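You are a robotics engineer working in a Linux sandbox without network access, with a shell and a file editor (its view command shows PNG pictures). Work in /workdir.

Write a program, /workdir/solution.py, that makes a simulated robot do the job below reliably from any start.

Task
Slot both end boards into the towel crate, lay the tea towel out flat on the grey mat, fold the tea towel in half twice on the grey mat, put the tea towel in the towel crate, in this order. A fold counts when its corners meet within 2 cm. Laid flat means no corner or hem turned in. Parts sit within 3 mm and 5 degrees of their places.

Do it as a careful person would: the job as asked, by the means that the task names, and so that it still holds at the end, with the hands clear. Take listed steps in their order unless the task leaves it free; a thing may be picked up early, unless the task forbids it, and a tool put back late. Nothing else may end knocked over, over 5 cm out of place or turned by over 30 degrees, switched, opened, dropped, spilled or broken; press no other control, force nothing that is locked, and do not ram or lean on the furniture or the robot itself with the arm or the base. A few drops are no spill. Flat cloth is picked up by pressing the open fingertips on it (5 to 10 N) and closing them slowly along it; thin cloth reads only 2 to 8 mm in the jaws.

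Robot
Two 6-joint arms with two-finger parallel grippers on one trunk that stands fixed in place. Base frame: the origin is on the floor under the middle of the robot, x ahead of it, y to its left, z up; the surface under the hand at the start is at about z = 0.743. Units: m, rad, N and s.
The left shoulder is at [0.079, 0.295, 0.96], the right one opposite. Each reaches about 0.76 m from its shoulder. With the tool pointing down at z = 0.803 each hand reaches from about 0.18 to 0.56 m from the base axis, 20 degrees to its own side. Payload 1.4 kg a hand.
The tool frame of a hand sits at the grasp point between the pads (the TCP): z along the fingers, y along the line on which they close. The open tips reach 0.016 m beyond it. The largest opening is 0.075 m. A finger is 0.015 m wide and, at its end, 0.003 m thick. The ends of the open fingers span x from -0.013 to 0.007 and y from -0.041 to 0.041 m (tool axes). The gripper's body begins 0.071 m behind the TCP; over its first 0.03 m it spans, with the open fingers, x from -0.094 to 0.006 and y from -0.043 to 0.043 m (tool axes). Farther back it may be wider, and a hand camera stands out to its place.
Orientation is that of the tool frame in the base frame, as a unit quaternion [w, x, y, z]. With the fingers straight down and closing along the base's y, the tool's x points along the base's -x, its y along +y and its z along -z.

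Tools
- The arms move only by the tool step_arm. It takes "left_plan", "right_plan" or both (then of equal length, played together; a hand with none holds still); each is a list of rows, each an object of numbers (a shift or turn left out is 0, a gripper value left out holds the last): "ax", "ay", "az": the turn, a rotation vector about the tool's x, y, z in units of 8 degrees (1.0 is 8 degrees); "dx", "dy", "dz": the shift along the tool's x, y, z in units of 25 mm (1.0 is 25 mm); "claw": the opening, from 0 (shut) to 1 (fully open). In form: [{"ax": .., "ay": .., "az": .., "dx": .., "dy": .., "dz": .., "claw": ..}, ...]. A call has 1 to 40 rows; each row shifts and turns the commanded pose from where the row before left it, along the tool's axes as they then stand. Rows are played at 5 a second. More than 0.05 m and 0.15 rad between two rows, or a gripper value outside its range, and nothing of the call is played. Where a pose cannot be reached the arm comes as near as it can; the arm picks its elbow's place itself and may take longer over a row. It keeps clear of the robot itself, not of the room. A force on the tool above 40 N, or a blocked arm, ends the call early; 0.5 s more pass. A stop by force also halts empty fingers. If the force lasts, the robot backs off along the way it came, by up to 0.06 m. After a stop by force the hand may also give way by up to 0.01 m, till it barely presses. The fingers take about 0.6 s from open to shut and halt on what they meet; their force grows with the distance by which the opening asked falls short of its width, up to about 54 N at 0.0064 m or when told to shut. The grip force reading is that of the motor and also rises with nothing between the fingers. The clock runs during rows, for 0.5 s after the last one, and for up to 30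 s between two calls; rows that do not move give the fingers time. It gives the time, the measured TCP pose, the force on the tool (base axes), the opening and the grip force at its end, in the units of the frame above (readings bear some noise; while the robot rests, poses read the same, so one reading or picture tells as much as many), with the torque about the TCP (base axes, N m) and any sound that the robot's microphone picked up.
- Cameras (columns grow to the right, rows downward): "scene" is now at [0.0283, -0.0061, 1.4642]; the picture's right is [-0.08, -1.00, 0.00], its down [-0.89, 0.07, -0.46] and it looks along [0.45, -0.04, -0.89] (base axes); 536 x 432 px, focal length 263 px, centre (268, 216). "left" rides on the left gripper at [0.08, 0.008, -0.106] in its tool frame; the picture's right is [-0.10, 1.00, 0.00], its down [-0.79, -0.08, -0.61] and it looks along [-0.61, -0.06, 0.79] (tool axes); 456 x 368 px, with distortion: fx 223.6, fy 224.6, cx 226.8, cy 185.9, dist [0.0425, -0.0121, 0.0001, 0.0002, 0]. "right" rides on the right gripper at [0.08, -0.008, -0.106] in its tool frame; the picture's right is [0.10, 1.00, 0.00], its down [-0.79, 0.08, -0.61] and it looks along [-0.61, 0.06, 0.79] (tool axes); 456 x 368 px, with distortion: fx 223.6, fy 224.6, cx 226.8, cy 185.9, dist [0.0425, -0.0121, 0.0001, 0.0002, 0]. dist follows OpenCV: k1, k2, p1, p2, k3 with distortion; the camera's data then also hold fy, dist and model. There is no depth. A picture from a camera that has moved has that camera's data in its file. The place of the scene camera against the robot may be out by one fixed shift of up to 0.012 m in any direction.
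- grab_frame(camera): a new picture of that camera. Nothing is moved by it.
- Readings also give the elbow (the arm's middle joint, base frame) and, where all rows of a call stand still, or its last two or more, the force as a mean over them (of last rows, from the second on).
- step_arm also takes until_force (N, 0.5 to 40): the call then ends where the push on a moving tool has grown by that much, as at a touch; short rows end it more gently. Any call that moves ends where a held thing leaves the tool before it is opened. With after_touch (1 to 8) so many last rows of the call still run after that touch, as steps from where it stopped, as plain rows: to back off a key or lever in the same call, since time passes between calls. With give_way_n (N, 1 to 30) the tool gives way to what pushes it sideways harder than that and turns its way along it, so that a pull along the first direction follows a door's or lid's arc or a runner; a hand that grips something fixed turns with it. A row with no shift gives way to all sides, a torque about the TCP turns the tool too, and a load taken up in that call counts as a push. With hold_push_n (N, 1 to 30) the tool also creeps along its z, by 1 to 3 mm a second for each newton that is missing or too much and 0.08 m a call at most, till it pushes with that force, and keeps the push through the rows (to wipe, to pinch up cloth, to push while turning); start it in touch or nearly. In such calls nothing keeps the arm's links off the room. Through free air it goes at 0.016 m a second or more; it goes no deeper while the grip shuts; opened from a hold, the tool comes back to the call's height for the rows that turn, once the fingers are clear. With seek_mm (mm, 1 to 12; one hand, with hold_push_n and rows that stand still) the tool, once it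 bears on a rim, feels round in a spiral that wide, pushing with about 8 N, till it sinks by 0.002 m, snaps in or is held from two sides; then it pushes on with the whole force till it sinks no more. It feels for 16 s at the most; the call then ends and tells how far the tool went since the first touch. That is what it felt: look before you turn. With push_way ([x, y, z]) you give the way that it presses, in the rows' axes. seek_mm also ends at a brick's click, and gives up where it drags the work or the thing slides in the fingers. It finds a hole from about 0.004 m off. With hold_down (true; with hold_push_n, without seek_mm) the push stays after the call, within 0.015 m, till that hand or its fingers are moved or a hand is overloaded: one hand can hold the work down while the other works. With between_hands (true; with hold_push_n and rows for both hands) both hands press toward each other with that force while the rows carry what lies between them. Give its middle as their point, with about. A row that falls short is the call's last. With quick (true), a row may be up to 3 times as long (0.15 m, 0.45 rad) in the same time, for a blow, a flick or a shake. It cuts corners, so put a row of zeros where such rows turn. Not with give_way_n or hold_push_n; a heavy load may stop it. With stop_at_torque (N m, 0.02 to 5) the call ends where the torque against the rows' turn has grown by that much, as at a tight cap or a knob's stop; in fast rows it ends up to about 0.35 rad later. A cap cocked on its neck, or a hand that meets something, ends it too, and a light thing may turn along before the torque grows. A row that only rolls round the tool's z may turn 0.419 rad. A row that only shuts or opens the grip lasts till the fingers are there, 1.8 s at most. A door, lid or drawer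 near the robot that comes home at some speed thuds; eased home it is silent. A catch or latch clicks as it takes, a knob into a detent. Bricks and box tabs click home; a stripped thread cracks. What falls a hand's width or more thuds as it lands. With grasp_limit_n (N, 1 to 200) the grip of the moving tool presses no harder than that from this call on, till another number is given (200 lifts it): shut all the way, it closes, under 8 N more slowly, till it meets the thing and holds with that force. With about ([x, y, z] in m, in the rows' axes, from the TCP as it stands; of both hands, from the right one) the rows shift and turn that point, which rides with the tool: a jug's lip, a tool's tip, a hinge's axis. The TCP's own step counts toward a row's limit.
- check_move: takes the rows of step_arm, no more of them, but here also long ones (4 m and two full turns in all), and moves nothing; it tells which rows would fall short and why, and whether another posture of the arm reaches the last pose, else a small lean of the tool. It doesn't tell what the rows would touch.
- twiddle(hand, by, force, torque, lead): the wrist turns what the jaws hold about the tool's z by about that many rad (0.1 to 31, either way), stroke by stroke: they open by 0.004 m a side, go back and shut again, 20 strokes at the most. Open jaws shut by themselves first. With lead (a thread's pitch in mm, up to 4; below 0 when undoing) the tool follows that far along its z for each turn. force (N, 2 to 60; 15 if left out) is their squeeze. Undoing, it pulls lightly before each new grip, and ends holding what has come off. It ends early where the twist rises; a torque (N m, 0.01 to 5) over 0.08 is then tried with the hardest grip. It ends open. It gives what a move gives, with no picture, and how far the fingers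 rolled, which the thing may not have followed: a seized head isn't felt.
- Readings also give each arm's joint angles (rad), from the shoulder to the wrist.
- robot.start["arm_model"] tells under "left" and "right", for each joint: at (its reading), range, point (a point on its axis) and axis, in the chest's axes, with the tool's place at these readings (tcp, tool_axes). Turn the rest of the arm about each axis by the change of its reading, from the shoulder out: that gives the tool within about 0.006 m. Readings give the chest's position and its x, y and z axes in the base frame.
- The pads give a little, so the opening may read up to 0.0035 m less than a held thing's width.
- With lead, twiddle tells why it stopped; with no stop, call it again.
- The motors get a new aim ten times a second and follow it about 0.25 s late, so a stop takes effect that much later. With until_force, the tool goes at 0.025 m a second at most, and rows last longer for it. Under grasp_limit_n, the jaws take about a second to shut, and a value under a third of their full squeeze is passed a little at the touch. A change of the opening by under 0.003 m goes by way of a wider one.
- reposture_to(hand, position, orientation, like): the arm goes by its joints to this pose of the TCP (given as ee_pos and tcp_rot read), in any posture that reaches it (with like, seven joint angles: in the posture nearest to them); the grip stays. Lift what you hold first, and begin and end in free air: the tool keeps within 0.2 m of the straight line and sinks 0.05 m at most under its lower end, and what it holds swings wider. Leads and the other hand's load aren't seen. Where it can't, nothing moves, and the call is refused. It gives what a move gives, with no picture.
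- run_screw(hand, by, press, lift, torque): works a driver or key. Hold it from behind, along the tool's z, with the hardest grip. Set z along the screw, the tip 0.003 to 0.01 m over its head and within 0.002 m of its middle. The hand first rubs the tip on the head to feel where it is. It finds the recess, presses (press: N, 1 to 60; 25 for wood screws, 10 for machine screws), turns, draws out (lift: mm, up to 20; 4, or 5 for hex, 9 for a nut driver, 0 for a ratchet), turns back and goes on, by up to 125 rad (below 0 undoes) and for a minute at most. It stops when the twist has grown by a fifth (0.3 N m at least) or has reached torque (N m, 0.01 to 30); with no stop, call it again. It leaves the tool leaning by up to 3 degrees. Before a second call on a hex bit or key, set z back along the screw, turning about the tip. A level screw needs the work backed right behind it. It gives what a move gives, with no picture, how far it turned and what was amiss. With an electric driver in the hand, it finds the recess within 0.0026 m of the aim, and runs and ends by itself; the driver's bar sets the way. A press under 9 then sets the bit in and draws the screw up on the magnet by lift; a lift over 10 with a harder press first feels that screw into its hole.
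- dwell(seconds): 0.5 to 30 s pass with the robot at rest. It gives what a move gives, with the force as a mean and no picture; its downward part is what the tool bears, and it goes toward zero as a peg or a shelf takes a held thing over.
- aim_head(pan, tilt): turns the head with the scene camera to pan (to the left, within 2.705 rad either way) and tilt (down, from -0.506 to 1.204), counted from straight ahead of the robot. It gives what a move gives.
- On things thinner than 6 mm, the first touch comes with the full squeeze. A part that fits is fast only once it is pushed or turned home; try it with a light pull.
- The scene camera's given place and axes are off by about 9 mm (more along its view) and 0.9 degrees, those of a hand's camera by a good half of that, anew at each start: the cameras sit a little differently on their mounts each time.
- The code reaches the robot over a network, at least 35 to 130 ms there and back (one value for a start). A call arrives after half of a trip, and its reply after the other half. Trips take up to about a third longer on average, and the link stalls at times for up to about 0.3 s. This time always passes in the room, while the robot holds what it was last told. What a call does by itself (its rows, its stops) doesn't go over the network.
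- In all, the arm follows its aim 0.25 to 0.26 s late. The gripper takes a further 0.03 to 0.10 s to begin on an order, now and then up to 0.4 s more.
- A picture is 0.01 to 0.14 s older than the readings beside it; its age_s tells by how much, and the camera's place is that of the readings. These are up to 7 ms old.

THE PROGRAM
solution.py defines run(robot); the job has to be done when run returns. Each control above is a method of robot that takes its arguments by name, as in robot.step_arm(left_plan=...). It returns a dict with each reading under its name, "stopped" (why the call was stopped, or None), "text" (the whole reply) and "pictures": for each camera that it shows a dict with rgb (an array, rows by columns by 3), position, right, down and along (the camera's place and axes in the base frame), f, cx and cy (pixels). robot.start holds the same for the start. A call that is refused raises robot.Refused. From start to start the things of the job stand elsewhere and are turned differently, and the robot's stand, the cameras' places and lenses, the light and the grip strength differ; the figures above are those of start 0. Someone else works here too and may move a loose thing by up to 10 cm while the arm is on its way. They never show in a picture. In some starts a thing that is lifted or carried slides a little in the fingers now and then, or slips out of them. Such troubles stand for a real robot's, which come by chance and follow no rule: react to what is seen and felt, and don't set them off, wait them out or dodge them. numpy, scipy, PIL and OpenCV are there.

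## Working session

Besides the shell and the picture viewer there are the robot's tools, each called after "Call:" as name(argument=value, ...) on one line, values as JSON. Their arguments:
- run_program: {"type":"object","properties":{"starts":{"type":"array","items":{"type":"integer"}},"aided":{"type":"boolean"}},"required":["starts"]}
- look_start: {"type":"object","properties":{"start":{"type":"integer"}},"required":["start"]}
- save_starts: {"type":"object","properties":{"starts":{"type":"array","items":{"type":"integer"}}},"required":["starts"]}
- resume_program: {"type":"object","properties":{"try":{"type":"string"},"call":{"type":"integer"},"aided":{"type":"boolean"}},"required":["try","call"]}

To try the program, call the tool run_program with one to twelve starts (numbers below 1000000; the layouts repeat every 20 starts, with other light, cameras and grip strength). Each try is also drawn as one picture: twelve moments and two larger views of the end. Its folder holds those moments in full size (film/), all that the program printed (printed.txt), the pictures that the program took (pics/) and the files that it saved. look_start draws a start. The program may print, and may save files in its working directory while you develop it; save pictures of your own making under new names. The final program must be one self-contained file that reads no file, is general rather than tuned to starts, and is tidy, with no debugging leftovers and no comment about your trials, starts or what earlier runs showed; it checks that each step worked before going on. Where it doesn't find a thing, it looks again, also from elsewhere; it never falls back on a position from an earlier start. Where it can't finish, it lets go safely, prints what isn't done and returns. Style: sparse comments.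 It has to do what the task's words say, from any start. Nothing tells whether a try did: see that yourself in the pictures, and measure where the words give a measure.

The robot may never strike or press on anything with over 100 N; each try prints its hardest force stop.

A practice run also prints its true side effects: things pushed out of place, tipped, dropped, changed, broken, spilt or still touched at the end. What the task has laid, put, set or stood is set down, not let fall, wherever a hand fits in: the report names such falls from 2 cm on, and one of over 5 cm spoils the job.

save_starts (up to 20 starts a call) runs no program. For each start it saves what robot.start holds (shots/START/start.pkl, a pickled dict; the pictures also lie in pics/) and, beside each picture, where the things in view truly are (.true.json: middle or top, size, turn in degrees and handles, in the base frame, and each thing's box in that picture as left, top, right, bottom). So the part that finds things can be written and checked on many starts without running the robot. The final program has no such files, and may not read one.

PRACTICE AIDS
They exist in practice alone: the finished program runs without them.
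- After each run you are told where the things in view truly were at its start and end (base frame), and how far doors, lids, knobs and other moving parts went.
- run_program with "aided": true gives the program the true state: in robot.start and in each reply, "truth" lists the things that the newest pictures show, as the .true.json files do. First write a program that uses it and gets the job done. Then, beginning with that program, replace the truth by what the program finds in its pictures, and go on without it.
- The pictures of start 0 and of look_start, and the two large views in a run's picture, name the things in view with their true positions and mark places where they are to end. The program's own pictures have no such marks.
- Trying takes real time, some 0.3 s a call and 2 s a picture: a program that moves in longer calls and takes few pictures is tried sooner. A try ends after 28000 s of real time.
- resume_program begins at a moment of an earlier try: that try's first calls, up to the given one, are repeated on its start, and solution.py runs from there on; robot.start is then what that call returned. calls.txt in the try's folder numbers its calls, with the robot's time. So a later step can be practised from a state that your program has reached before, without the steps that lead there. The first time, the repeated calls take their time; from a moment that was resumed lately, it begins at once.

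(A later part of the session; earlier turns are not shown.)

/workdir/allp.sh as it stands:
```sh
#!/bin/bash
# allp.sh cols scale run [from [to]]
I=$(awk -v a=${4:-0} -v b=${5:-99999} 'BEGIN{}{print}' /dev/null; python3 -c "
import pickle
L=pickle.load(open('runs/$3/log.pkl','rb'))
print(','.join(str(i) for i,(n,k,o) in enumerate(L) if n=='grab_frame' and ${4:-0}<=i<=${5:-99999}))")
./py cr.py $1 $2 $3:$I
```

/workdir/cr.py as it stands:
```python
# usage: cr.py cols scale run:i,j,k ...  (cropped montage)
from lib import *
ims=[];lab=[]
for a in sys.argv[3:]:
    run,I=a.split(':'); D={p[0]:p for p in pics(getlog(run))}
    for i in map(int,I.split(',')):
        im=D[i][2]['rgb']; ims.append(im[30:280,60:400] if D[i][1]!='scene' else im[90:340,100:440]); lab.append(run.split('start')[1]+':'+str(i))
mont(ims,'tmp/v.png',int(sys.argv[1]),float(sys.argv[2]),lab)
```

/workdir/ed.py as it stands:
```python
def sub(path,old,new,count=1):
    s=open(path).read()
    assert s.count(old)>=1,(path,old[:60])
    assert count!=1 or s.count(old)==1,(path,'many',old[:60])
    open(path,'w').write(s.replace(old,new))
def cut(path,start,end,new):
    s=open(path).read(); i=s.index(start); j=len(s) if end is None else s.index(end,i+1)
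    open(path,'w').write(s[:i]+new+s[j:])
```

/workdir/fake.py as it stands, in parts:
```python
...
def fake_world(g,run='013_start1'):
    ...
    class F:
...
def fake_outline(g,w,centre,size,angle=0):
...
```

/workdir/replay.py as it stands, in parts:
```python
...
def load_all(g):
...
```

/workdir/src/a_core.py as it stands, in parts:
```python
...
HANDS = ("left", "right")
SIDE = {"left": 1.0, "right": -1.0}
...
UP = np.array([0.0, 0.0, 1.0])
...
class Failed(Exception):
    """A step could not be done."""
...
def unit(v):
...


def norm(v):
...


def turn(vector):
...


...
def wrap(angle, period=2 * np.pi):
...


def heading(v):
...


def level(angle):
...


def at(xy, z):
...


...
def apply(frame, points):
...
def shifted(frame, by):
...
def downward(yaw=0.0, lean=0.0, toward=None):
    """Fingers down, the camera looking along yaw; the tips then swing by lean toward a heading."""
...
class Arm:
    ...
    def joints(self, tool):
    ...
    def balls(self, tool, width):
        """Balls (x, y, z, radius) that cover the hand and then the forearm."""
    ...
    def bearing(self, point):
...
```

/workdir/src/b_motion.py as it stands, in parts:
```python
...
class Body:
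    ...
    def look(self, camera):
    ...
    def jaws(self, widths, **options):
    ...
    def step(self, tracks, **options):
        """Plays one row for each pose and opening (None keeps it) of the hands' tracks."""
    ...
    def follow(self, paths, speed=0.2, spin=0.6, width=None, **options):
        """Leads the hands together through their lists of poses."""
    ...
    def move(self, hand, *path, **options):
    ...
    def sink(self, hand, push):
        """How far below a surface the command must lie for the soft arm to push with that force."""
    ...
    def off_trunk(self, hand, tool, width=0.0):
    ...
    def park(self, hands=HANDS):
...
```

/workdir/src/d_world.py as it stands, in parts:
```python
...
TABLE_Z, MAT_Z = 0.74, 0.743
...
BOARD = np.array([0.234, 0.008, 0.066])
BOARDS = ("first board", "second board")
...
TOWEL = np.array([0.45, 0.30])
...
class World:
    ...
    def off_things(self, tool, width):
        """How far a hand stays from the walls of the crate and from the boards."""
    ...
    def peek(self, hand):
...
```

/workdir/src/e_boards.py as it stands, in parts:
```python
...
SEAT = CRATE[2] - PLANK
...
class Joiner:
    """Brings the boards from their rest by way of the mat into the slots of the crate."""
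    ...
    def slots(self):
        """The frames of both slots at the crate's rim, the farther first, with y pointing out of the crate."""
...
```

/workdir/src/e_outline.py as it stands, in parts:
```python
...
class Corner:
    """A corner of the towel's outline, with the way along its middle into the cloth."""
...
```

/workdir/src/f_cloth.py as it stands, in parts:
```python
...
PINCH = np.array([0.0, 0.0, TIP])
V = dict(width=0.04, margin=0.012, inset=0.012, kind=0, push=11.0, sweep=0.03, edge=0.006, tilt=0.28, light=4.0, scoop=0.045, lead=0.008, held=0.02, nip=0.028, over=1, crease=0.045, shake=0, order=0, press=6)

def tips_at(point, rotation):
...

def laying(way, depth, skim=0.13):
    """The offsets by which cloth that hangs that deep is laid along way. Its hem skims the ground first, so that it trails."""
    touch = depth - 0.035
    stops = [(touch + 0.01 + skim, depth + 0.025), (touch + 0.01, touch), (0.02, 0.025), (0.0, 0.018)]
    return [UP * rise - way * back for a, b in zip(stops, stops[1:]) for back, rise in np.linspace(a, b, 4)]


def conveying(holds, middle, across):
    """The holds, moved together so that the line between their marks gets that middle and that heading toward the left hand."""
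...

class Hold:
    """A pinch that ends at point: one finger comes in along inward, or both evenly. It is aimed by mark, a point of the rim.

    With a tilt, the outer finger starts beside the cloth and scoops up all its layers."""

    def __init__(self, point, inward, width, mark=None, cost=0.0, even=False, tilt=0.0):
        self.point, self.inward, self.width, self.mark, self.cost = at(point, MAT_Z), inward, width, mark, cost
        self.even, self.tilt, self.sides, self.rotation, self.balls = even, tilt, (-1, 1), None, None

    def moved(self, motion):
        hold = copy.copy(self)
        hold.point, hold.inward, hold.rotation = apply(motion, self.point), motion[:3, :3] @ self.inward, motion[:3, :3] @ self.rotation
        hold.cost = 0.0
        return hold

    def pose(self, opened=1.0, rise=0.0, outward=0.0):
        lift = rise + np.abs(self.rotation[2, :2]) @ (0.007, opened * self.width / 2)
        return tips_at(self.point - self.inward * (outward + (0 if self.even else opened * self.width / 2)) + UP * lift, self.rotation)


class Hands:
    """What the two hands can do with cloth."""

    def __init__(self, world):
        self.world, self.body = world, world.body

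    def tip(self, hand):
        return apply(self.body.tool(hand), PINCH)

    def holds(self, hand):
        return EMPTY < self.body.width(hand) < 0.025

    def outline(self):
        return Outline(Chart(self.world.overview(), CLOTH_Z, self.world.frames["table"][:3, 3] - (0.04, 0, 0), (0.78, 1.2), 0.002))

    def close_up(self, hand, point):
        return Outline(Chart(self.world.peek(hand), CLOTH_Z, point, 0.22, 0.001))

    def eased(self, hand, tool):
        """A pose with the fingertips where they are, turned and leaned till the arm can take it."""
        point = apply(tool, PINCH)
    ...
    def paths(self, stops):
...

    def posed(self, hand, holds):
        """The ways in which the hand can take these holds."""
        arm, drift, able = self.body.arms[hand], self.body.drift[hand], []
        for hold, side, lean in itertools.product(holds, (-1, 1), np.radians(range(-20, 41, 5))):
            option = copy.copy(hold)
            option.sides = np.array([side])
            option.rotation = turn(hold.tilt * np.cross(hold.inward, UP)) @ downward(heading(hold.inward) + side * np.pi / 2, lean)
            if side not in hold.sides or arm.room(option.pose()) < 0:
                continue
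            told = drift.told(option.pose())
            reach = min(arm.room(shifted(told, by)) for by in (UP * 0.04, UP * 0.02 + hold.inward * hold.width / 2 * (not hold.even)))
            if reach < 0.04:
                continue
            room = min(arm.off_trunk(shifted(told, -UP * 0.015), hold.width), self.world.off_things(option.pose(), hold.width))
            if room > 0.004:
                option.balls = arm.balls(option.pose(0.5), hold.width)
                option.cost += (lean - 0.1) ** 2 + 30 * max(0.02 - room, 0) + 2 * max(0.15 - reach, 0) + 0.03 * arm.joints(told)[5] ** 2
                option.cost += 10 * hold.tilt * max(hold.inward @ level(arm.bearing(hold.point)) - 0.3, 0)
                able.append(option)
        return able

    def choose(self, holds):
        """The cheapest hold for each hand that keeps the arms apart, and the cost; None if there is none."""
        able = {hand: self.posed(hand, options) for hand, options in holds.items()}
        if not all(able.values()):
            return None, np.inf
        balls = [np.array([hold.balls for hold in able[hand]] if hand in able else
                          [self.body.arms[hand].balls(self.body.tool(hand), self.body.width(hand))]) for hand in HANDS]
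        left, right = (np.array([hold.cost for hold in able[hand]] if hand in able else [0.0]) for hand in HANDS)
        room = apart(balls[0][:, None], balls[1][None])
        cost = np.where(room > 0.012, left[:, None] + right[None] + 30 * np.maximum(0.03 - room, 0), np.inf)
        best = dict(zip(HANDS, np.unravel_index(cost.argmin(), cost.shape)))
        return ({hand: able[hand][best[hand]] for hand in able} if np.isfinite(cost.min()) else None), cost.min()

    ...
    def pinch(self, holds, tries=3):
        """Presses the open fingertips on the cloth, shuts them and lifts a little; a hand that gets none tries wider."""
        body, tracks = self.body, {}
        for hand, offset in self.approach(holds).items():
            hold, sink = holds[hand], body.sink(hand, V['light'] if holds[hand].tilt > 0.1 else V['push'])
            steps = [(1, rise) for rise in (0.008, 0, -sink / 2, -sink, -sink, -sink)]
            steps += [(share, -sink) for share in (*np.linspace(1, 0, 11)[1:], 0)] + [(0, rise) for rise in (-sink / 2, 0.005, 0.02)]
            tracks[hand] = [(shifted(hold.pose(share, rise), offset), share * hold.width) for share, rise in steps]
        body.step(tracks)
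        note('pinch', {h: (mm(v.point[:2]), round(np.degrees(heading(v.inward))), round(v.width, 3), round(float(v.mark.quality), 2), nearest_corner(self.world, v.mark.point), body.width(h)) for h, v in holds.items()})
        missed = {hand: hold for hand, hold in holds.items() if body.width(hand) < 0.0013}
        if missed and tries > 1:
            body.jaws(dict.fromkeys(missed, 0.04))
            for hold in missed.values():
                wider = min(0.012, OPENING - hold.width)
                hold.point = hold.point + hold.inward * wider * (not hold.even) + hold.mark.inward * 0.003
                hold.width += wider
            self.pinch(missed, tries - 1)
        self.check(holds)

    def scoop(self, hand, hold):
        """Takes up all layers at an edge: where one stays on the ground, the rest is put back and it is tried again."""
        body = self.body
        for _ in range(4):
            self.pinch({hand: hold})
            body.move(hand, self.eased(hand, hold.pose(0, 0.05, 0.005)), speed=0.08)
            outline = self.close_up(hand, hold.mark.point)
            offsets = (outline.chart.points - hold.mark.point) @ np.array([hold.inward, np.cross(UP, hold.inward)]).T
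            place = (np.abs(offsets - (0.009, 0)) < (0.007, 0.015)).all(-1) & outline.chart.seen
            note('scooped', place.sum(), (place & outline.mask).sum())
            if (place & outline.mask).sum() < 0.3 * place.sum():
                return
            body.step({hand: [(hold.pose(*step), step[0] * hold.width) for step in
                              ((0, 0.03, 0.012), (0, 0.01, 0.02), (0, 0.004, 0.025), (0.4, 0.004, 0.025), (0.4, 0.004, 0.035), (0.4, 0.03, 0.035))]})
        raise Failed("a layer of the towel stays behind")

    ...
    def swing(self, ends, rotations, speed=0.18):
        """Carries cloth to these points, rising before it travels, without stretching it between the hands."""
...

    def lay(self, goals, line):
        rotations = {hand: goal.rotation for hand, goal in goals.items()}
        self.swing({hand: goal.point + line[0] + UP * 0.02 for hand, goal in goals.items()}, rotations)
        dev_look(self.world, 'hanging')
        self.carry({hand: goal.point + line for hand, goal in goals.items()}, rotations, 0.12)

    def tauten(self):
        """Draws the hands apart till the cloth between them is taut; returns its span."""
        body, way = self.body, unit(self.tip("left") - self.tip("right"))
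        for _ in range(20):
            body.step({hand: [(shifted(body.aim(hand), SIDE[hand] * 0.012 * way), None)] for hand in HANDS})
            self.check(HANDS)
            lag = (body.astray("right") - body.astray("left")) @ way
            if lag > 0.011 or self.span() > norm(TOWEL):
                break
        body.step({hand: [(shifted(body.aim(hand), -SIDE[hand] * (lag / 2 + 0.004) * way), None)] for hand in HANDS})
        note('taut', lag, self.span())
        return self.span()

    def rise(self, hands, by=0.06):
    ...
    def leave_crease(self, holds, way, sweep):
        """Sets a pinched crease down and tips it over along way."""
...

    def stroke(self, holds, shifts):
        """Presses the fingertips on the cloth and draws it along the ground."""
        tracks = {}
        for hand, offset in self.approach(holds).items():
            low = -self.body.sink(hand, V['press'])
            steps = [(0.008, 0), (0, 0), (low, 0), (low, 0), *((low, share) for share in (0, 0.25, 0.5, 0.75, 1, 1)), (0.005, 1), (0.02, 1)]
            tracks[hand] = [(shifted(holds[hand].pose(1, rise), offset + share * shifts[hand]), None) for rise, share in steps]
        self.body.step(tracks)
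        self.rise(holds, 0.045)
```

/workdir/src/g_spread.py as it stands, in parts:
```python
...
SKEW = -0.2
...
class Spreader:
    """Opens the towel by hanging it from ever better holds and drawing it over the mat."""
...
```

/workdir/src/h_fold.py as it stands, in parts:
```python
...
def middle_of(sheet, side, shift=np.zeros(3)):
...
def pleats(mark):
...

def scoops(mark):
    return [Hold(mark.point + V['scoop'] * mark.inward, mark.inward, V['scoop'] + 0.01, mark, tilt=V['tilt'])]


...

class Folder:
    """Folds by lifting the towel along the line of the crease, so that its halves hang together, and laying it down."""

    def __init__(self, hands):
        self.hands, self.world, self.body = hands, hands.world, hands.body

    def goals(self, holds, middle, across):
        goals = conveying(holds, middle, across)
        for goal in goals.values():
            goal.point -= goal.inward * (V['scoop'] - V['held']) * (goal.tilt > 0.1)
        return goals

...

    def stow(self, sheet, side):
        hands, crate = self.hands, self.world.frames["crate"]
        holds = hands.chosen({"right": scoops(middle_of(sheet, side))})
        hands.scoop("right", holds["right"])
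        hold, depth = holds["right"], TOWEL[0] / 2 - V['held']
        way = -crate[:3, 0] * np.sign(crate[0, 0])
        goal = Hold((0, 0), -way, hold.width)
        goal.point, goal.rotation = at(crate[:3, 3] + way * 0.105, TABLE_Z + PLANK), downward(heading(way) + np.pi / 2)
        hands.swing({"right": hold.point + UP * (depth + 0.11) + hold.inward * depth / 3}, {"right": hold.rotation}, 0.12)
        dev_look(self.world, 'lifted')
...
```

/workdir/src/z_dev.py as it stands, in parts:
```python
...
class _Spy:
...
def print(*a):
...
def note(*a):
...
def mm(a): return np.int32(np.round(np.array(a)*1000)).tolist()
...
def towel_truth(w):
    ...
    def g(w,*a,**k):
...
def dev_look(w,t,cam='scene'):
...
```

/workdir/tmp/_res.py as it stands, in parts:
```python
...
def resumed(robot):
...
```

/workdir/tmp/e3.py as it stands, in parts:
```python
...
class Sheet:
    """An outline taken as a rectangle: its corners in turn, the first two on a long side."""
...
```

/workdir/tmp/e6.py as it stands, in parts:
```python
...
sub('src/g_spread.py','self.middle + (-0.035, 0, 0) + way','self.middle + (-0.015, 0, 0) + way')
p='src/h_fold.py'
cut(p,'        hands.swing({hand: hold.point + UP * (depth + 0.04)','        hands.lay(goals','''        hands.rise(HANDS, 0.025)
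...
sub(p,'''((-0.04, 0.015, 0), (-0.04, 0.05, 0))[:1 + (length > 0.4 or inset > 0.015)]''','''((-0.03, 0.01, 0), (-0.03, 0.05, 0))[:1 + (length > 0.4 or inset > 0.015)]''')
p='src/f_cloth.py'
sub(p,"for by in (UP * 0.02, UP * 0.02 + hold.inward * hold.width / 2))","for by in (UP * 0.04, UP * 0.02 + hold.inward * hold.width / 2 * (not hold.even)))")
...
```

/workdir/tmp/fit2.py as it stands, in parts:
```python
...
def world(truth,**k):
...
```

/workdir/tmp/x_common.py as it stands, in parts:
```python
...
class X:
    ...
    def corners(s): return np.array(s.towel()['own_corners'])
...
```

View /workdir/tmp/v.png

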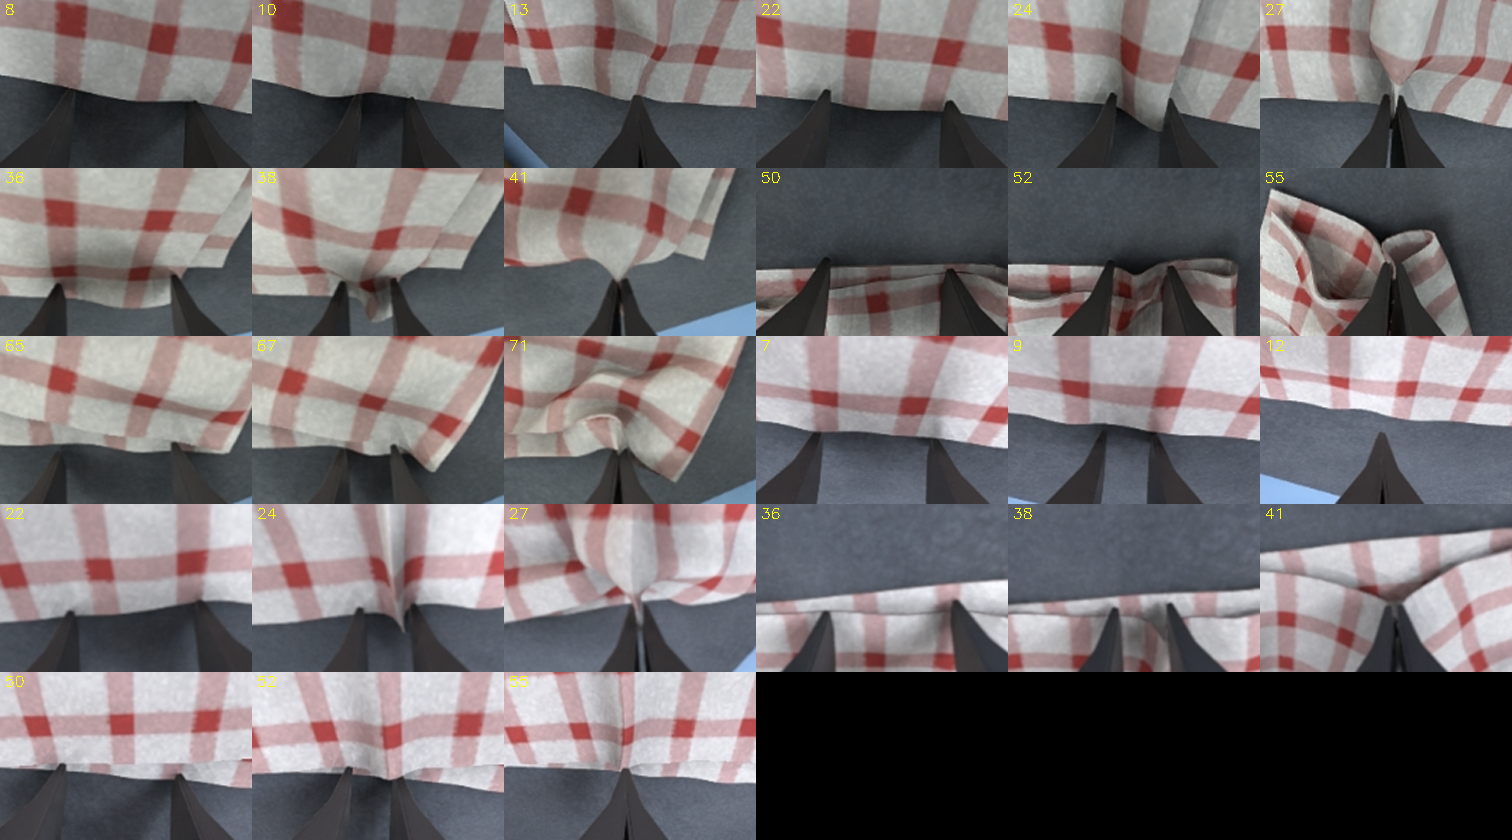

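```bash
cd /workdir && python3 - <<'EOF'
from ed import *
f='src/f_cloth.py'
cut(f,"class Hold:","class Hands:",'''class Hold:
    """A pinch that ends at point: one finger comes in along inward, or both evenly. It is aimed by mark, a point of the rim."""

    push = 11.0

    def __init__(self, point, inward, width, mark=None, cost=0.0, even=False):
        self.point, self.inward, self.width, self.mark, self.cost = at(point, MAT_Z), inward, width, mark, cost
        self.even, self.sides, self.rotation, self.balls = even, (-1, 1), None, None

    def moved(self, motion):
        hold = Hold(self.point, motion[:3, :3] @ self.inward, self.width, even=self.even)
        hold.point, hold.rotation, hold.sides = apply(motion, self.point), motion[:3, :3] @ self.rotation, self.sides
        return hold

    def tilted(self, angle):
        return turn(angle * np.cross(self.inward, UP)) @ self.rotation

    def tilt(self, opened):
        return 0.0

    def awkward(self, outward, lean):
        return (lean - 0.1) ** 2

    def pose(self, opened=1.0, rise=0.0, outward=0.0):
        rotation = self.tilted(self.tilt(opened))
        lift = rise + np.abs(rotation[2, :2]) @ (0.007, opened * self.width / 2)
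        return tips_at(self.point - self.inward * (outward + (0 if self.even else opened * self.width / 2)) + UP * lift, rotation)


class Scoop(Hold):
    """A pinch of all layers at an edge: the outer finger slides in on the ground, and the hand tilts to keep it there."""

    push = 4.0

    def __init__(self, mark):
        super().__init__(mark.point + V['scoop'] * mark.inward, mark.inward, V['scoop'] + 0.008, mark)

    def tilt(self, opened):
        return min(V['hover'] / (opened * self.width + 1e-6), V['tilt'])

    def awkward(self, outward, lean):
        return 5 * lean ** 2 + 4 * max(self.inward @ outward - 0.3, 0)


class Nip(Hold):
    """A pinch round a crease."""

    def __init__(self, mark):
        super().__init__(mark.point + V['nip'] * mark.inward, mark.inward, V['nip'] + 0.008, mark)

    def tilt(self, opened):
        return 0.04 + 0.2 * (1 - opened) ** 3


''')
cut(f,"    def posed(","    def choose(",'''    def posed(self, hand, holds):
        """The ways in which the hand can take these holds."""
        arm, drift, able = self.body.arms[hand], self.body.drift[hand], []
        for hold, side, lean in itertools.product(holds, (-1, 1), np.radians(range(-20, 41, 5))):
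            option = copy.copy(hold)
            option.sides, option.rotation = (side,), downward(heading(hold.inward) + side * np.pi / 2, lean)
            if side not in hold.sides or arm.room(option.pose()) < 0:
                continue
            told = drift.told(option.pose())
            reach = min(arm.room(shifted(told, UP * 0.04)), arm.room(drift.told(option.pose(0, 0.02))))
            if reach < 0.04:
                continue
            room = min(arm.off_trunk(shifted(told, -UP * 0.015), hold.width), self.world.off_things(option.pose(), hold.width))
            if room > 0.004:
                option.balls = arm.balls(option.pose(0.5), hold.width)
                option.cost += 30 * max(0.02 - room, 0) + 2 * max(0.15 - reach, 0) + 0.03 * arm.joints(told)[5] ** 2
                option.cost += hold.awkward(level(arm.bearing(hold.point)), lean)
                able.append(option)
        return able

''')
sub(f,"body.sink(hand, V['light'] if holds[hand].tilt > 0.1 else V['push'])","body.sink(hand, holds[hand].push)")
sub(f,"tilt=0.28, light=4.0, scoop=0.045","tilt=0.38, hover=0.006, splay=0.9, scoop=0.042")
sub(f,"def tauten(self):","def tauten(self, step=0.012):")
sub(f,"SIDE[hand] * 0.012 * way","SIDE[hand] * step * way")
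f='src/h_fold.py'
cut(f,"def scoops","class Folder","")
cut(f,"    def goals(","    def stow(",'''    def goals(self, holds, middle, across, span=None):
        goals = conveying(holds, middle, across)
        for hand, goal in goals.items():
            if span:
                goal.point = at(middle + SIDE[hand] * span / 2 * level(across), MAT_Z)
                goal.rotation = downward(heading(goal.inward) + goal.sides[0] * np.pi / 2, V['splay'], heading(goal.inward))
        return goals

    def plan(self, sheet, holds_at, layouts, depth, span=None):
        """The cheapest holds on the middles of the long sides, with one of the layouts (middle, heading, way, cost) of the crease."""
        hands, plans = self.hands, []
        for order, side in itertools.product((1, -1), repeat=2):
            ends = dict(zip(HANDS, sheet.sides[::2][::order]))
            now = heading(middle_of(sheet, ends["left"]).point - middle_of(sheet, ends["right"]).point)
            holds, cost = hands.choose({hand: holds_at(end, level(now + side * np.pi / 2)) for hand, end in ends.items()})
            for middle, way, extra in layouts if holds else ():
                across = heading(way) - side * np.pi / 2
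                if abs(wrap(across - now)) < 1.7 and np.sin(across) > 0.1:
                    strain = hands.strain(self.goals(holds, middle, across, span), laying(way, depth))
                    plans.append((cost + strain + extra + 0.1 * abs(wrap(across - now)), holds, middle, across, way))
        cost, *plan = min(plans, key=lambda plan: plan[0], default=(np.inf,))
        if not np.isfinite(cost):
            raise Failed("the towel is out of reach")
        note('lay cost', cost, round(np.degrees(heading(plan[3]))), mm(plan[1]), {h: round(np.degrees(v.rotation[2, 0])) for h, v in plan[0].items()})
        return plan

    def scoop_cost(self, point, inward, hands=HANDS):
        return min((hold.cost for hand in hands for hold in self.hands.posed(hand, [Scoop(Corner(point, inward, 0))])), default=9)

    def fold(self, sheet):
        """Folds the open towel; returns the way from its middle to the crease."""
        hands, depth, layouts = self.hands, (TOWEL[0] - V['crease']) / 2, []
        for slant in (-0.9, -0.75, -0.6, 0.6, 0.75, 0.9):
            centre, way = self.world.frames["mat"][:3, 3] + (-0.05, 0.045, 0), -level(slant)
            layouts.append((centre + way * (depth - TOWEL[0] / 4), way, self.scoop_cost(centre - way * TOWEL[0] / 4, way)))
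        holds, middle, across, way = self.plan(sheet, lambda side, _: pleats(middle_of(sheet, side)), layouts, depth)
        hands.pinch(holds)
        goals = self.goals(holds, middle, across)
        hands.rise(HANDS, 0.025)
        hands.lay(goals, laying(way, depth))
        hands.leave_crease(goals, way, V['sweep'])
        return way

    def fold_again(self, sheet, crease):
        """Folds the doubled towel across its crease; returns the way from its middle to where that crease then lies."""
        hands, depth, layouts = self.hands, TOWEL[1] / 2, []

        def holds_at(side, ahead):
            mark = middle_of(sheet, side, -V['lead'] * ahead)
            return [Scoop(mark) if mark.inward @ crease > 0 else Nip(mark)]

        for slant, side in itertools.product(np.linspace(-0.6, 0.6, 5), (-1, 1)):
            centre, way = self.world.frames["mat"][:3, 3] + (-0.05, 0.03, 0), side * level(slant)
            end = level(slant + np.pi / 2) * np.sign(crease[1])
            layouts.append((centre + way * depth / 2, way, self.scoop_cost(centre + end * TOWEL[0] / 4, -end, ["right"])))
        holds, middle, across, way = self.plan(sheet, holds_at, layouts, depth, 0.19)
        first, second = sorted(HANDS, key=lambda hand: isinstance(holds[hand], Scoop))
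        hands.pinch({first: holds[first]})
        self.body.move(first, holds[first].pose(0, 0.003))
        hands.scoop(second, holds[second])
        goals = self.goals(holds, middle - way * 0.1, across, 0.15)
        hands.swing({hand: goal.point + UP * (depth + 0.04) for hand, goal in goals.items()}, {hand: goal.rotation for hand, goal in goals.items()}, 0.12)
        goals = self.goals(holds, middle, across, hands.tauten(0.007) + V['held'])
        self.body.look('left'), self.body.look('right')
        note('leading x', {h: round(float(g.rotation[:, 0] @ way), 1) for h, g in goals.items()})
        hands.lay(goals, laying(way, depth))
        hands.slip_off(goals)
        return level(across) * np.sign(crease[1])

''')
sub(f,"scoops(middle_of(sheet, side))","[Scoop(middle_of(sheet, side))]")
sub(f,"TOWEL[0] / 2 - V['held']","TOWEL[0] / 2 - 0.02")
f='src/f_cloth.py'
sub(f,"held=0.02,","held=0.006,")
sub(f,"    def stroke(",'''    def slip_off(self, holds):
        """Sets held edges down and draws the fingers out from under them."""
        steps = [(0.01, 0, None), (0.006, 0, None), (0.009, 0, 0.014), (0.009, 0.01, None), (0.009, 0.02, None), (0.009, 0.03, None), (0.02, 0.045, None)]
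        self.body.step({hand: [(self.eased(hand, hold.pose(0, rise, outward)), width) for rise, outward, width in steps] for hand, hold in holds.items()})
        self.rise(holds, 0.045)

    def stroke(''')
EOF
cat > tmp/x9.py <<'EOF'

def run(robot):
    import os
    b,w=resumed(robot); H=Hands(w); F=Folder(H); rng=np.random.default_rng(list(os.urandom(4))); pick=lambda *a:float(rng.choice(a))
    def sheet(t):
        b.park(); sh=Sheet(H.outline()); c=towel_truth(w)[0]; u=unit(sh.corners[1].point-sh.corners[0].point); v=np.cross(UP,u); m=c.mean(0)-sh.centre
        print('!',SPY.n,t,'%.2f'%sh.share,mm(sh.lengths.T.ravel()),mm((c-c.mean(0))@np.array([u*np.sign(u@m),v*np.sign(v@m)]).T),'spread',mm(max(norm(p-q) for p in c for q in c))); return sh
    sh=sheet('start')
    if sh.share>.7: F.fold(sh); sh=sheet('FOLD1')
    way=F.fold_again(sh,unit(sh.centre-towel_truth(w)[0].mean(0))); w.peek('left'); w.peek('right')
    sh=sheet('FOLD2')
    F.stow(sh,max(sh.sides[1::2],key=lambda s:(s[0].point+s[1].point)@way)); w.peek('right'); sheet('STOWED')
EOF
./mkres tmp/x9.py 018_start1:274 018_start1:257 018_start6:222; cat tmp/t4.py; cat fake.py
```

```text
from fake import *
load_all(globals()); note=lambda *a:print('   ',*a) if a[0] in('crease cost','lay cost','smooth','relay') else None
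for run in sys.argv[1:]:
  L,b,w,goto,R=fake_world(globals(),run); t=time.time(); m=w.frames['mat'][:3,3]; print('=====',run,m)
  J=Joiner(w)
  for p,s in zip(BOARDS,J.slots()): w.frames[p]=shifted(s,UP*(BOARD[2]/2-SEAT))
  H=Hands(w); S=Spreader(H); F=Folder(H); H.aim=lambda *a:None; H.tauten=lambda:.38
  fo=lambda c,*a:fake_outline(globals(),w,m[:2]+c,*a)
  def tr(name,f):
    print(name); b.park()
    try: return f()
    except Failed as e: print('   FAILED',e)
  o=H.outline(); Q=[fo((0,.22),(.1,.3),.5),fo((-.02,.02),(.22,.3))]; H.outline=lambda:Q.pop(0); V['shake']=2
  tr('open',lambda:S.open_up(o))
  for V['kind'] in (0,1):
    sh=Sheet(fo((.02,.01),(.3,.45))); tr('relay',lambda:S.relay(sh))
    sh=Sheet(fo((-.015,.005),(.3,.45),SKEW))
    for c in sh.corners: c.quality*=c.point[0]>.4
    tr('away',lambda:S.relay(sh))
  tr('smooth',lambda:S.smooth(Sheet(fo((-.015,.005),(.29,.42),SKEW))))
  sh=Sheet(fo((-.015,.005),(.3,.45),SKEW))
  for name,sides,l1,l2,size,sl in (('A',sh.sides[1::2],.3,.45,(.15,.45),np.array([-.55,-.65])),('B',sh.sides[::2],.45,.3,(.225,.3),np.array([-.8,-.65,-.5,.5,.65,.8]))):
    way,c=tr(name+'1',lambda:F.fold(sh,sides,l1,.014,sl))
    s2=Sheet(fo(c[:2],size,heading(way))); way,c=tr(name+'2',lambda:F.fold(s2,s2.sides[::2],l2,.02,np.linspace(-1.4,1.4,9))) or (way,c)
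    s3=Sheet(fo(c[:2],(l2/2,l1/2),heading(way))); tr('stow',lambda:F.stow(s3,max(s3.sides,key=lambda s:(s[0].point+s[1].point)@way)))
  print(R.rows/5,time.time()-t)
# kinematic stand-in for the robot, to catch crashes before a run
from replay import *
def fake_world(g,run='013_start1'):
    L,b,w,goto=rebuild(g,run); pose,turn,Rot=g['pose'],g['turn'],g['Rotation']
    goto(3,False); b.command={h:b.told(h) for h in g['HANDS']}; w.survey(); del b.park
    class F:
        class Refused(Exception): pass
        rows=0; held=.002
        def step_arm(s,**kw):
            st=dict(b.state); st['stopped']=None; TT={}; said=0
            assert len({len(v) for k,v in kw.items() if 'plan' in k})==1
            for h in g['HANDS']:
                T=b.told(h); TT[h]=[T]
                for r in kw.get(h+'_plan',[]):
                    d=np.array([r.get(k,0) for k in('dx','dy','dz')])*.025; a=np.radians(8)*np.array([r.get(k,0) for k in('ax','ay','az')])
                    assert np.linalg.norm(d)<.05*(1+2*('quick' in kw)) and np.linalg.norm(a)<.15*(1+2*('quick' in kw)),(d,a)
                    T=T@pose(d,turn(a)); TT[h].append(T)
                    if 'claw' in r: st[h+'_grip_width']=max(r['claw']*.075,s.held)
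                    A=b.arms[h]; wd=st[h+'_grip_width']; e=(A.room(T),A.off_trunk(T,wd),w.off_things(b.drift[h].true(T),wd) if s.held<.005 else 1)
                    if (e[0]<.02 or min(e)<0) and said<2: said+=1; print('  tight',sys._getframe(3).f_code.co_name,sys._getframe(4).f_code.co_name,h,T[:3,3].round(3),np.round(e,3))
                x,y,z,ww=Rot.from_matrix(T[:3,:3]).as_quat(); st[h+'_tcp_rot']=[ww,x,y,z]; st[h+'_ee_pos']=T[:3,3].tolist()
            B=[np.array([b.arms[h].balls(T,0.02) for T in TT[h]]) for h in g['HANDS']]
            if g['apart'](*B).min()<.01: print('  arms close',*[sys._getframe(k).f_code.co_name for k in (4,5,6)],g['apart'](*B).min().round(3))
            s.rows+=max(map(len,TT.values()))+3
            return st
        def grab_frame(s,camera): return [o for n,kw,o in L if n=='grab_frame' and kw['camera']==camera][0]
    b.robot=F()
    return L,b,w,goto,b.robot
def fake_outline(g,w,centre,size,angle=0):
    v=w.overview(); c=g['Chart'](v,g['CLOTH_Z'],(.5,-.07),(.78,1.2),.002); c.seen[:]=True
    q=(c.points-g['at'](centre,0))@g['turn'](g['UP']*angle); q=q[...,:2]+np.array(size)/2
    m=((q>0)&(q<size)).all(-1); st=(np.abs((q/.0375)%1-.5)<.13).sum(-1)
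    c.rgb[:]=(88,95,101); c.rgb[m]=np.array([(215,215,210),(200,140,140),(170,60,60)])[st[m]]
    return g['Outline'](c)
```

```bash
cd /workdir && cat > tmp/t5f.py <<'EOF'
from fake import *
load_all(globals()); note=lambda *a:print('   ',*a) if a[0] in('lay cost','leading x') else None
for run in sys.argv[1:]:
  L,b,w,goto,R=fake_world(globals(),run); t=time.time(); m=w.frames['mat'][:3,3]; print('=====',run,m)
  J=Joiner(w)
  for p,s in zip(BOARDS,J.slots()): w.frames[p]=shifted(s,UP*(BOARD[2]/2-SEAT))
  H=Hands(w); S=Spreader(H); F=Folder(H); H.aim=lambda *a:None; H.tauten=lambda *a:.18
  fo=lambda c,*a:fake_outline(globals(),w,m[:2]+c,*a)
  def tr(name,f):
    print(name); b.park(); t=time.time()
    try: return f()
    except Failed as e: print('   FAILED',e)
    finally: print('    cpu',round(time.time()-t,1))
  sh=Sheet(fo((-.015,.005),(.3,.45),SKEW))
  way=tr('1',lambda:F.fold(sh))
  s2=Sheet(fo((-.05,.045),(.225,.3),heading(way))); way=tr('2',lambda:F.fold_again(s2,way))
  s3=Sheet(fo((-.05,.03),(.225,.15),heading(way))); tr('stow',lambda:F.stow(s3,max(s3.sides,key=lambda s:(s[0].point+s[1].point)@way)))
  print(R.rows/5,time.time()-t)
EOF
./py tmp/t5f.py 018_start1 018_start6
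```

```text
===== 018_start1 [ 0.4471 -0.0616  0.74  ]
1
    lay cost 7.064299212897961 -137 [331, -78, 740] {'left': -5, 'right': -20}
  arms close carry lay fold -0.003
  tight leave_crease fold left [ 0.221 -0.017  0.774] [ 0.557 -0.003  0.224]
  tight leave_crease fold left [ 0.213 -0.024  0.775] [ 0.548 -0.009  0.217]
  arms close fold <lambda> tr -0.003
  tight follow rise left [ 0.213 -0.024  0.811] [ 0.412 -0.01   0.219]
  tight follow rise left [ 0.213 -0.024  0.826] [ 0.332 -0.012  0.219]
  arms close rise leave_crease fold -0.007
    cpu 4.3
2
  tight follow travel left [0.215 0.002 0.876] [ 0.353 -0.021  0.265]
  tight follow travel left [0.216 0.027 0.911] [ 0.408 -0.016  0.314]
  arms close travel park tr 0.001
    lay cost 1.1386846435407019 0 [472, -32, 740] {'left': -5, 'right': -5}
   FAILED a layer of the towel stays behind
    cpu 2.8Traceback (most recent call last):
  File "/workdir/tmp/t5f.py", line 17, in <module>
    s3=Sheet(fo((-.05,.03),(.225,.15),heading(way))); tr('stow',lambda:F.stow(s3,max(s3.sides,key=lambda s:(s[0].point+s[1].point)@way)))
                                      ~~~~~~~^^^^^
  File "src/a_core.py", line 47, in heading
    return float(np.arctan2(v[1], v[0]))
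                            ~^^^
TypeError: 'NoneType' object is not subscriptable
```

```bash
cd /workdir && cat > tmp/t35.py <<'EOF'
from fake import *
load_all(globals()); note=lambda *a:None
run=sys.argv[1]
L,b,w,goto,R=fake_world(globals(),run); m=w.frames['mat'][:3,3]; print(m)
J=Joiner(w)
for p,s in zip(BOARDS,J.slots()): w.frames[p]=shifted(s,UP*(BOARD[2]/2-SEAT))
H=Hands(w); F=Folder(H); b.park(); b.jaws({h:0 for h in HANDS})
depth=.2
for deg in range(-180,180,10):
  way=level(np.radians(deg)); ac=heading(way)+np.pi/2; ac=ac if np.sin(ac)>0 else ac-np.pi; res=[]
  for dx,dy in itertools.product((-.06,-.03,0,.03),(-.04,0,.03,.06)):
    c=m+(dx,dy,0); cs=np.array([c+way*i*.1125+level(ac)*j*.15 for i in(-1,1) for j in(-1,1)])
    if np.abs(cs-m).max()>.245: continue
    sc=F.scoop_cost(c-way*.1125,way)
    if sc>3: continue
    mid=c+way*(depth-.1125)
    g,cost=H.choose({h:[Hold(mid+way*.02+SIDE[h]*.136*level(ac),way,.02,even=True)] for h in HANDS})
    if not g: continue
    for x in g.values(): x.point=x.point-way*.02
    st=H.strain(g,laying(way,depth,.08))
    res.append((sc+cost+st,dx,dy,sc,cost,st))
  if res: print(deg,*[np.round(r,2) for r in sorted(res)[:2]])
EOF
./py tmp/t35.py 018_start1
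```

```text
[ 0.4471 -0.0616  0.74  ]
-180 [ 0.51 -0.06 -0.04  0.37  0.07  0.07] [ 0.59 -0.06  0.    0.48  0.05  0.06]
-170 [ 1.1  -0.06  0.06  0.97  0.05  0.07] [ 1.27 -0.06  0.03  1.15  0.06  0.06]
-160 [ 0.56 -0.06  0.06  0.39  0.07  0.1 ] [ 1.08 -0.06  0.03  0.62  0.22  0.24]
-150 [ 1.09 -0.03  0.03  0.62  0.19  0.28] [1.33 0.   0.03 1.03 0.04 0.26]
-140 [1.08 0.   0.03 0.61 0.07 0.4 ] [1.43 0.03 0.03 0.96 0.03 0.44]
-130 [0.79 0.   0.06 0.15 0.07 0.57] [1.04 0.03 0.06 0.44 0.02 0.57]
-120 [0.74 0.   0.06 0.04 0.12 0.59] [0.76 0.03 0.06 0.15 0.03 0.59]
-110 [0.62 0.03 0.06 0.04 0.05 0.54] [0.95 0.03 0.03 0.15 0.24 0.56]
-100 [7.89 0.   0.06 0.18 0.85 6.85] [8.23 0.03 0.06 0.07 0.62 7.54]
-20 [ 0.38 -0.06  0.06  0.2   0.1   0.08] [ 0.54 -0.06  0.03  0.28  0.26  0.  ]
-10 [ 0.99 -0.06  0.06  0.91  0.08  0.  ] [ 1.04 -0.06  0.03  0.96  0.08  0.  ]
0 [ 1.59 -0.06  0.06  1.5   0.08  0.  ] [ 1.66 -0.06  0.03  1.58  0.08  0.  ]
10 [ 1.22 -0.03  0.06  1.08  0.14  0.  ] [ 1.4  -0.03  0.03  1.2   0.1   0.09]
20 [ 7.17 -0.06  0.06  1.15  0.21  5.81] [ 8.8  -0.06  0.03  2.51  0.08  6.2 ]
30 [ 9.83 -0.06  0.    2.82  0.13  6.88] [ 9.93 -0.03 -0.04  2.85  0.31  6.77]
40 [10.1  -0.03 -0.04  2.73  0.33  7.04] [10.24 -0.06 -0.04  2.77  0.11  7.36]
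50 [ 9.94 -0.03 -0.04  2.44  0.32  7.18]
60 [ 9.78  0.   -0.04  1.94  0.64  7.21] [ 9.83 -0.03 -0.04  2.01  0.31  7.5 ]
70 [ 9.18 -0.06 -0.04  1.56  0.4   7.22] [ 9.29 -0.03 -0.04  1.47  0.3   7.52]
80 [ 8.31 -0.03 -0.04  0.83  0.74  6.74] [ 8.84 -0.06 -0.04  0.94  1.    6.9 ]
90 [ 9.29  0.03 -0.04  0.    1.34  7.95]
100 [0.71 0.03 0.06 0.08 0.21 0.41] [0.73 0.   0.03 0.   0.27 0.45]
110 [0.56 0.   0.06 0.   0.02 0.54] [0.6  0.   0.03 0.   0.03 0.57]
120 [0.56 0.   0.06 0.04 0.02 0.5 ] [0.63 0.   0.03 0.04 0.02 0.57]
130 [ 0.62 -0.03  0.    0.04  0.17  0.41] [ 0.64 -0.03  0.06  0.04  0.17  0.44]
140 [ 0.43 -0.06  0.03  0.04  0.17  0.21] [ 0.46 -0.06  0.    0.03  0.17  0.26]
150 [ 0.4  -0.06  0.    0.1   0.1   0.21] [ 0.42 -0.06 -0.04  0.05  0.1   0.26]
160 [ 0.44 -0.06 -0.04  0.18  0.05  0.21] [ 0.47 -0.06  0.    0.28  0.05  0.14]
170 [ 0.47 -0.06 -0.04  0.28  0.05  0.14] [ 0.67 -0.03 -0.04  0.42  0.06  0.19]
```

```bash
cd /workdir && python3 - <<'EOF'
from ed import *
f='src/h_fold.py'
sub(f,"""        for slant in (-0.9, -0.75, -0.6, 0.6, 0.75, 0.9):
            centre, way = self.world.frames["mat"][:3, 3] + (-0.05, 0.045, 0), -level(slant)""","""        for slant, ahead in itertools.product((0.9, 1.05, 1.2), (-0.01, 0.01, 0.03)):
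            centre, way = self.world.frames["mat"][:3, 3] + (ahead, 0.06, 0), -level(slant)""")
sub('src/f_cloth.py',"skim=0.13","skim=0.1")
sub('tmp/t5f.py',"fo((-.05,.045)","fo((.01,.06)")
sub('tmp/t5f.py',"  def tr(","  H.close_up=lambda *a:fo((0,.5),(.1,.1))\n  def tr(")
EOF
./py tmp/t5f.py 018_start1 018_start6 018_start0; ./mkres tmp/x9.py 018_start1:274 018_start1:257 018_start6:222
```

```text
===== 018_start1 [ 0.4471 -0.0616  0.74  ]
1
    lay cost 0.8294962257462184 -120 [412, -80, 740] {'left': -5, 'right': -20}
    cpu 4.7
2
    lay cost 0.9465584624906646 0 [472, -32, 740] {'left': -5, 'right': -5}
    leading x {'left': -1.0, 'right': -1.0}
    cpu 2.5
stow
    cpu 0.8
95.2 9.41175651550293
===== 018_start6 [ 0.4505 -0.0726  0.74  ]
1
    lay cost 0.8137847956921481 -111 [428, -96, 740] {'left': -5, 'right': -20}
    cpu 2.8
2
    lay cost 0.7906876679560898 -163 [329, -65, 740] {'left': -5, 'right': -5}
    leading x {'left': 1.0, 'right': 1.0}
    cpu 2.7
stow
    cpu 0.7
96.0 7.085569620132446
===== 018_start0 [ 0.4476 -0.0831  0.74  ]
1
    lay cost 0.9711628929144511 -120 [413, -101, 740] {'left': -10, 'right': -24}
    cpu 4.1
2
    lay cost 0.8792076584129195 0 [473, -53, 740] {'left': -5, 'right': -5}
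    leading x {'left': -1.0, 'right': -1.0}
    cpu 3.3
stow
    cpu 1.2
95.6 10.024802446365356
```

Call:
resume_program(try="018_start1", call=257, aided=true)

```text
start 1: the program ran to its end; ended at 612 s after 63 calls; force stops 0; side effects: none; picture: runs/029_start1/film.png
truly, at the start (base frame, m): end board middle [0.223, 0.329, 0.778], turned -82.0 degrees; end board middle [0.273, 0.336, 0.778], turned -82.0 degrees; tea towel middle [0.498, 0.309, 0.759], its own corners [[0.451, 0.386, 0.741], [0.403, 0.274, 0.741], [0.595, 0.3, 0.741], [0.554, 0.376, 0.741]], 24% lying open; grey mat top [0.445, -0.07, 0.743], turned -90.0 degrees; towel crate top [0.405, -0.465, 0.748], turned -90.0 degrees; board rest middle [0.248, 0.332, 0.75], turned -82.0 degrees
truly, at the end (base frame, m): end board middle [0.234, -0.469, 0.781], turned 90.0 degrees; end board middle [0.564, -0.473, 0.781], turned -90.0 degrees; tea towel middle [0.379, -0.465, 0.754], its own corners [[0.445, -0.391, 0.752], [0.502, -0.438, 0.75], [0.498, -0.39, 0.749], [0.482, -0.386, 0.752]], 26% lying open; grey mat top [0.445, -0.07, 0.743], turned -90.0 degrees; towel crate top [0.4, -0.47, 0.748], turned -91.0 degrees; board rest middle [0.247, 0.332, 0.75], turned -82.0 degrees; towel crate middle [0.4, -0.47, 0.77], turned -91.0 degrees
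! 2 start 1.03 [432, 439, 307, 310] [[-215, -155], [-219, 154], [216, 154], [217, -153]] spread 533
! 17 FOLD1 0.52 [309, 317, 220, 211] [[156, -4], [-158, 2], [-158, 5], [159, -3]] spread 318
! 46 FOLD2 0.28 [221, 205, 143, 184] [[-20, 12], [7, -39], [8, 18], [4, 9]] spread 58
! 63 STOWED 0.29 [200, 232, 182, 141] [[-38, 4], [26, -33], [14, 14], [-2, 15]] spread 74
wall 263 cpu 9
```

```bash
cd /workdir; grep  '^\[' runs/029_start1/out.txt | cut -c1-250;  ./allp.sh 5 .85 029_start1 12
```

```text
[2 490s] lay cost 0.9784 -120 [412, -80, 740] {'left': 0, 'right': -20}
[9 511s] pinch {'left': ([278, -19], 79, 0.045, 0.0, 'c3:197', 0.0027), 'right': ([561, -70], -84, 0.045, 0.0, 'c1:194', 0.0019)}
[12 515s] hanging [[431, 231, 788], [695, 78, 793], [697, 76, 788], [428, 230, 778]] 0.07
[17 528s] lay cost 0.9478 0 [472, -32, 740] {'left': -5, 'right': -5}
[21 539s] pinch {'right': ([416, -67], 59, 0.036, 0.0, 'c0:247', 0.0019)}
[26 551s] pinch {'left': ([489, 60], -119, 0.05, 0.0, 'c0:145', 0.002)}
[28 552s] scooped 420 0
[35 560s] taut 0.0164 0.1931
[37 560s] leading x {'left': -1.0, 'right': -1.0}
[39 561s] hanging [[235, 43, 802], [247, 64, 813], [239, 73, 778], [237, 71, 797]] 0.11
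[50 582s] pinch {'right': ([410, -100], 92, 0.05, 0.0, 'c0:204', 0.0032)}
[52 583s] scooped 420 0
[54 586s] lifted [[379, -11, 874], [441, -32, 842], [389, -18, 834], [388, -13, 850]] 0.08
[57 592s] hanging [[666, -414, 893], [649, -467, 848], [659, -417, 848], [667, -419, 867]] 0.1
```

View /workdir/tmp/v.png

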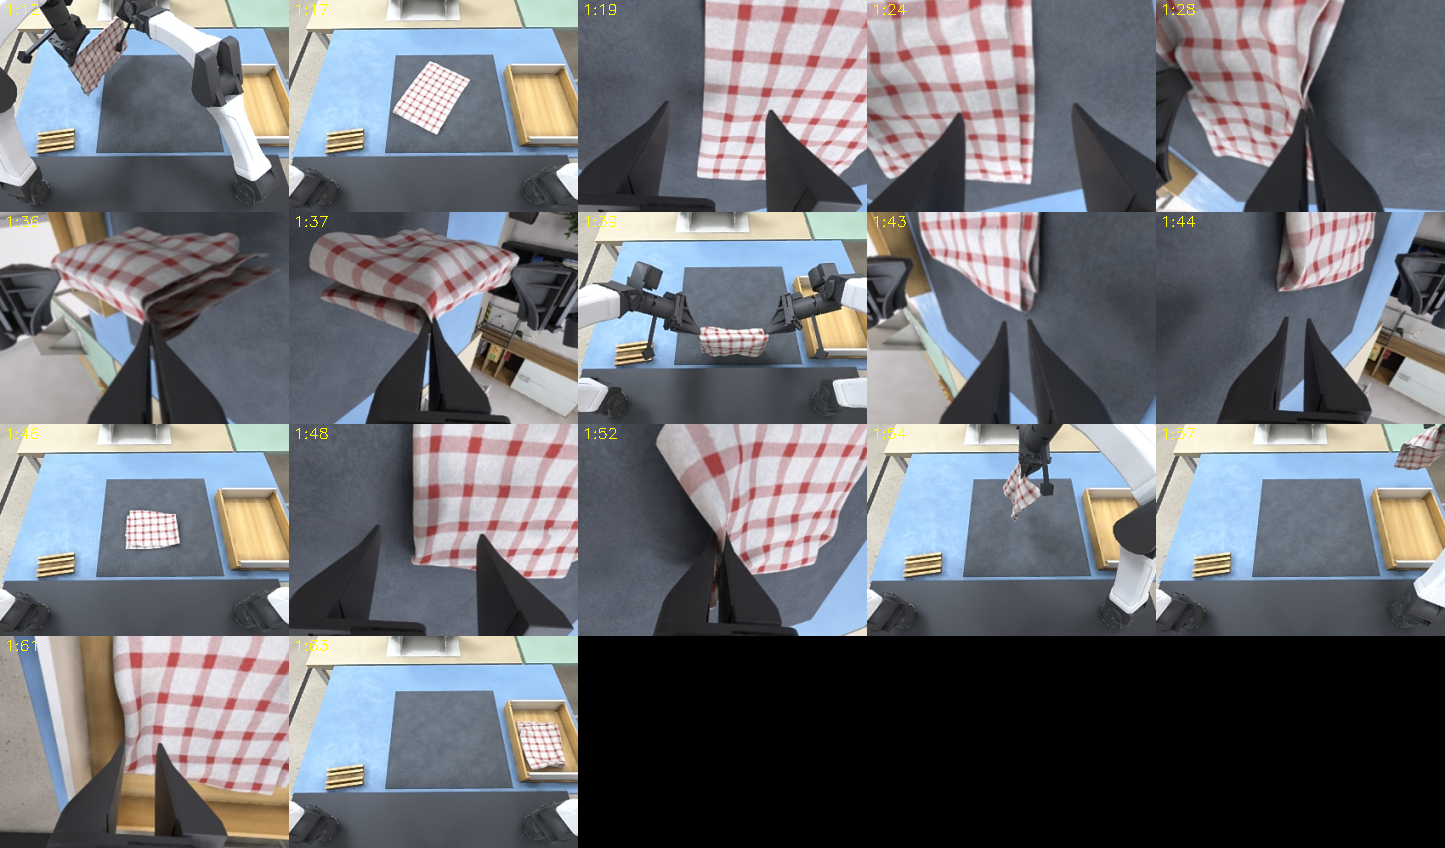

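```bash
cd /workdir && python3 - <<'EOF'
from ed import *
f='src/h_fold.py'
sub(f,"""        goals = self.goals(holds, middle - way * 0.1, across, 0.15)
        hands.swing({hand: goal.point + UP * (depth + 0.04) for hand, goal in goals.items()}, {hand: goal.rotation for hand, goal in goals.items()}, 0.12)
""","""        self.body.follow(hands.paths([{hand: tips_at(hold.mark.point + hold.inward * 0.02 + UP * 0.025, hold.tilted(0.5 if hand == second else 0.9))
                                       for hand, hold in holds.items()}]), 0.08)
""")
sub(f,"""        hands.lay(goals, laying(way, depth))
        hands.slip_off""","""        hands.lay(goals, laying(way, depth), True)
        hands.slip_off""")
f='src/f_cloth.py'
sub(f,"return 0.04 + 0.2 * (1 - opened) ** 3","return 0.02")
sub(f,"def lay(self, goals, line):","def lay(self, goals, line, dev=False):")
sub(f,"        dev_look(self.world, 'hanging')\n","        dev_look(self.world, 'hanging')\n        if dev: self.body.look('left'), self.body.look('right')\n")
sub(f,"hold.pose(0, 0.05, 0.005)","hold.pose(0, 0.035, 0.008)")
sub('tmp/x9.py',"    F.stow(","    c=towel_truth(w)[0]\n    if max(norm(p-q) for p in c for q in c)<.03: F.stow(")
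EOF
./mkres tmp/x9.py 018_start1:274 018_start1:257 018_start6:222
cat > last.sh <<'EOF'
#!/bin/bash
cd /workdir; r=$(ls runs | tail -1); echo $r; grep '^\[' runs/$r/out.txt | tail -n +${2:-4} | cut -c1-200; ./allp.sh 5 .85 $r ${1:-18}
EOF
chmod +x last.sh
```

```text
(no output)
```

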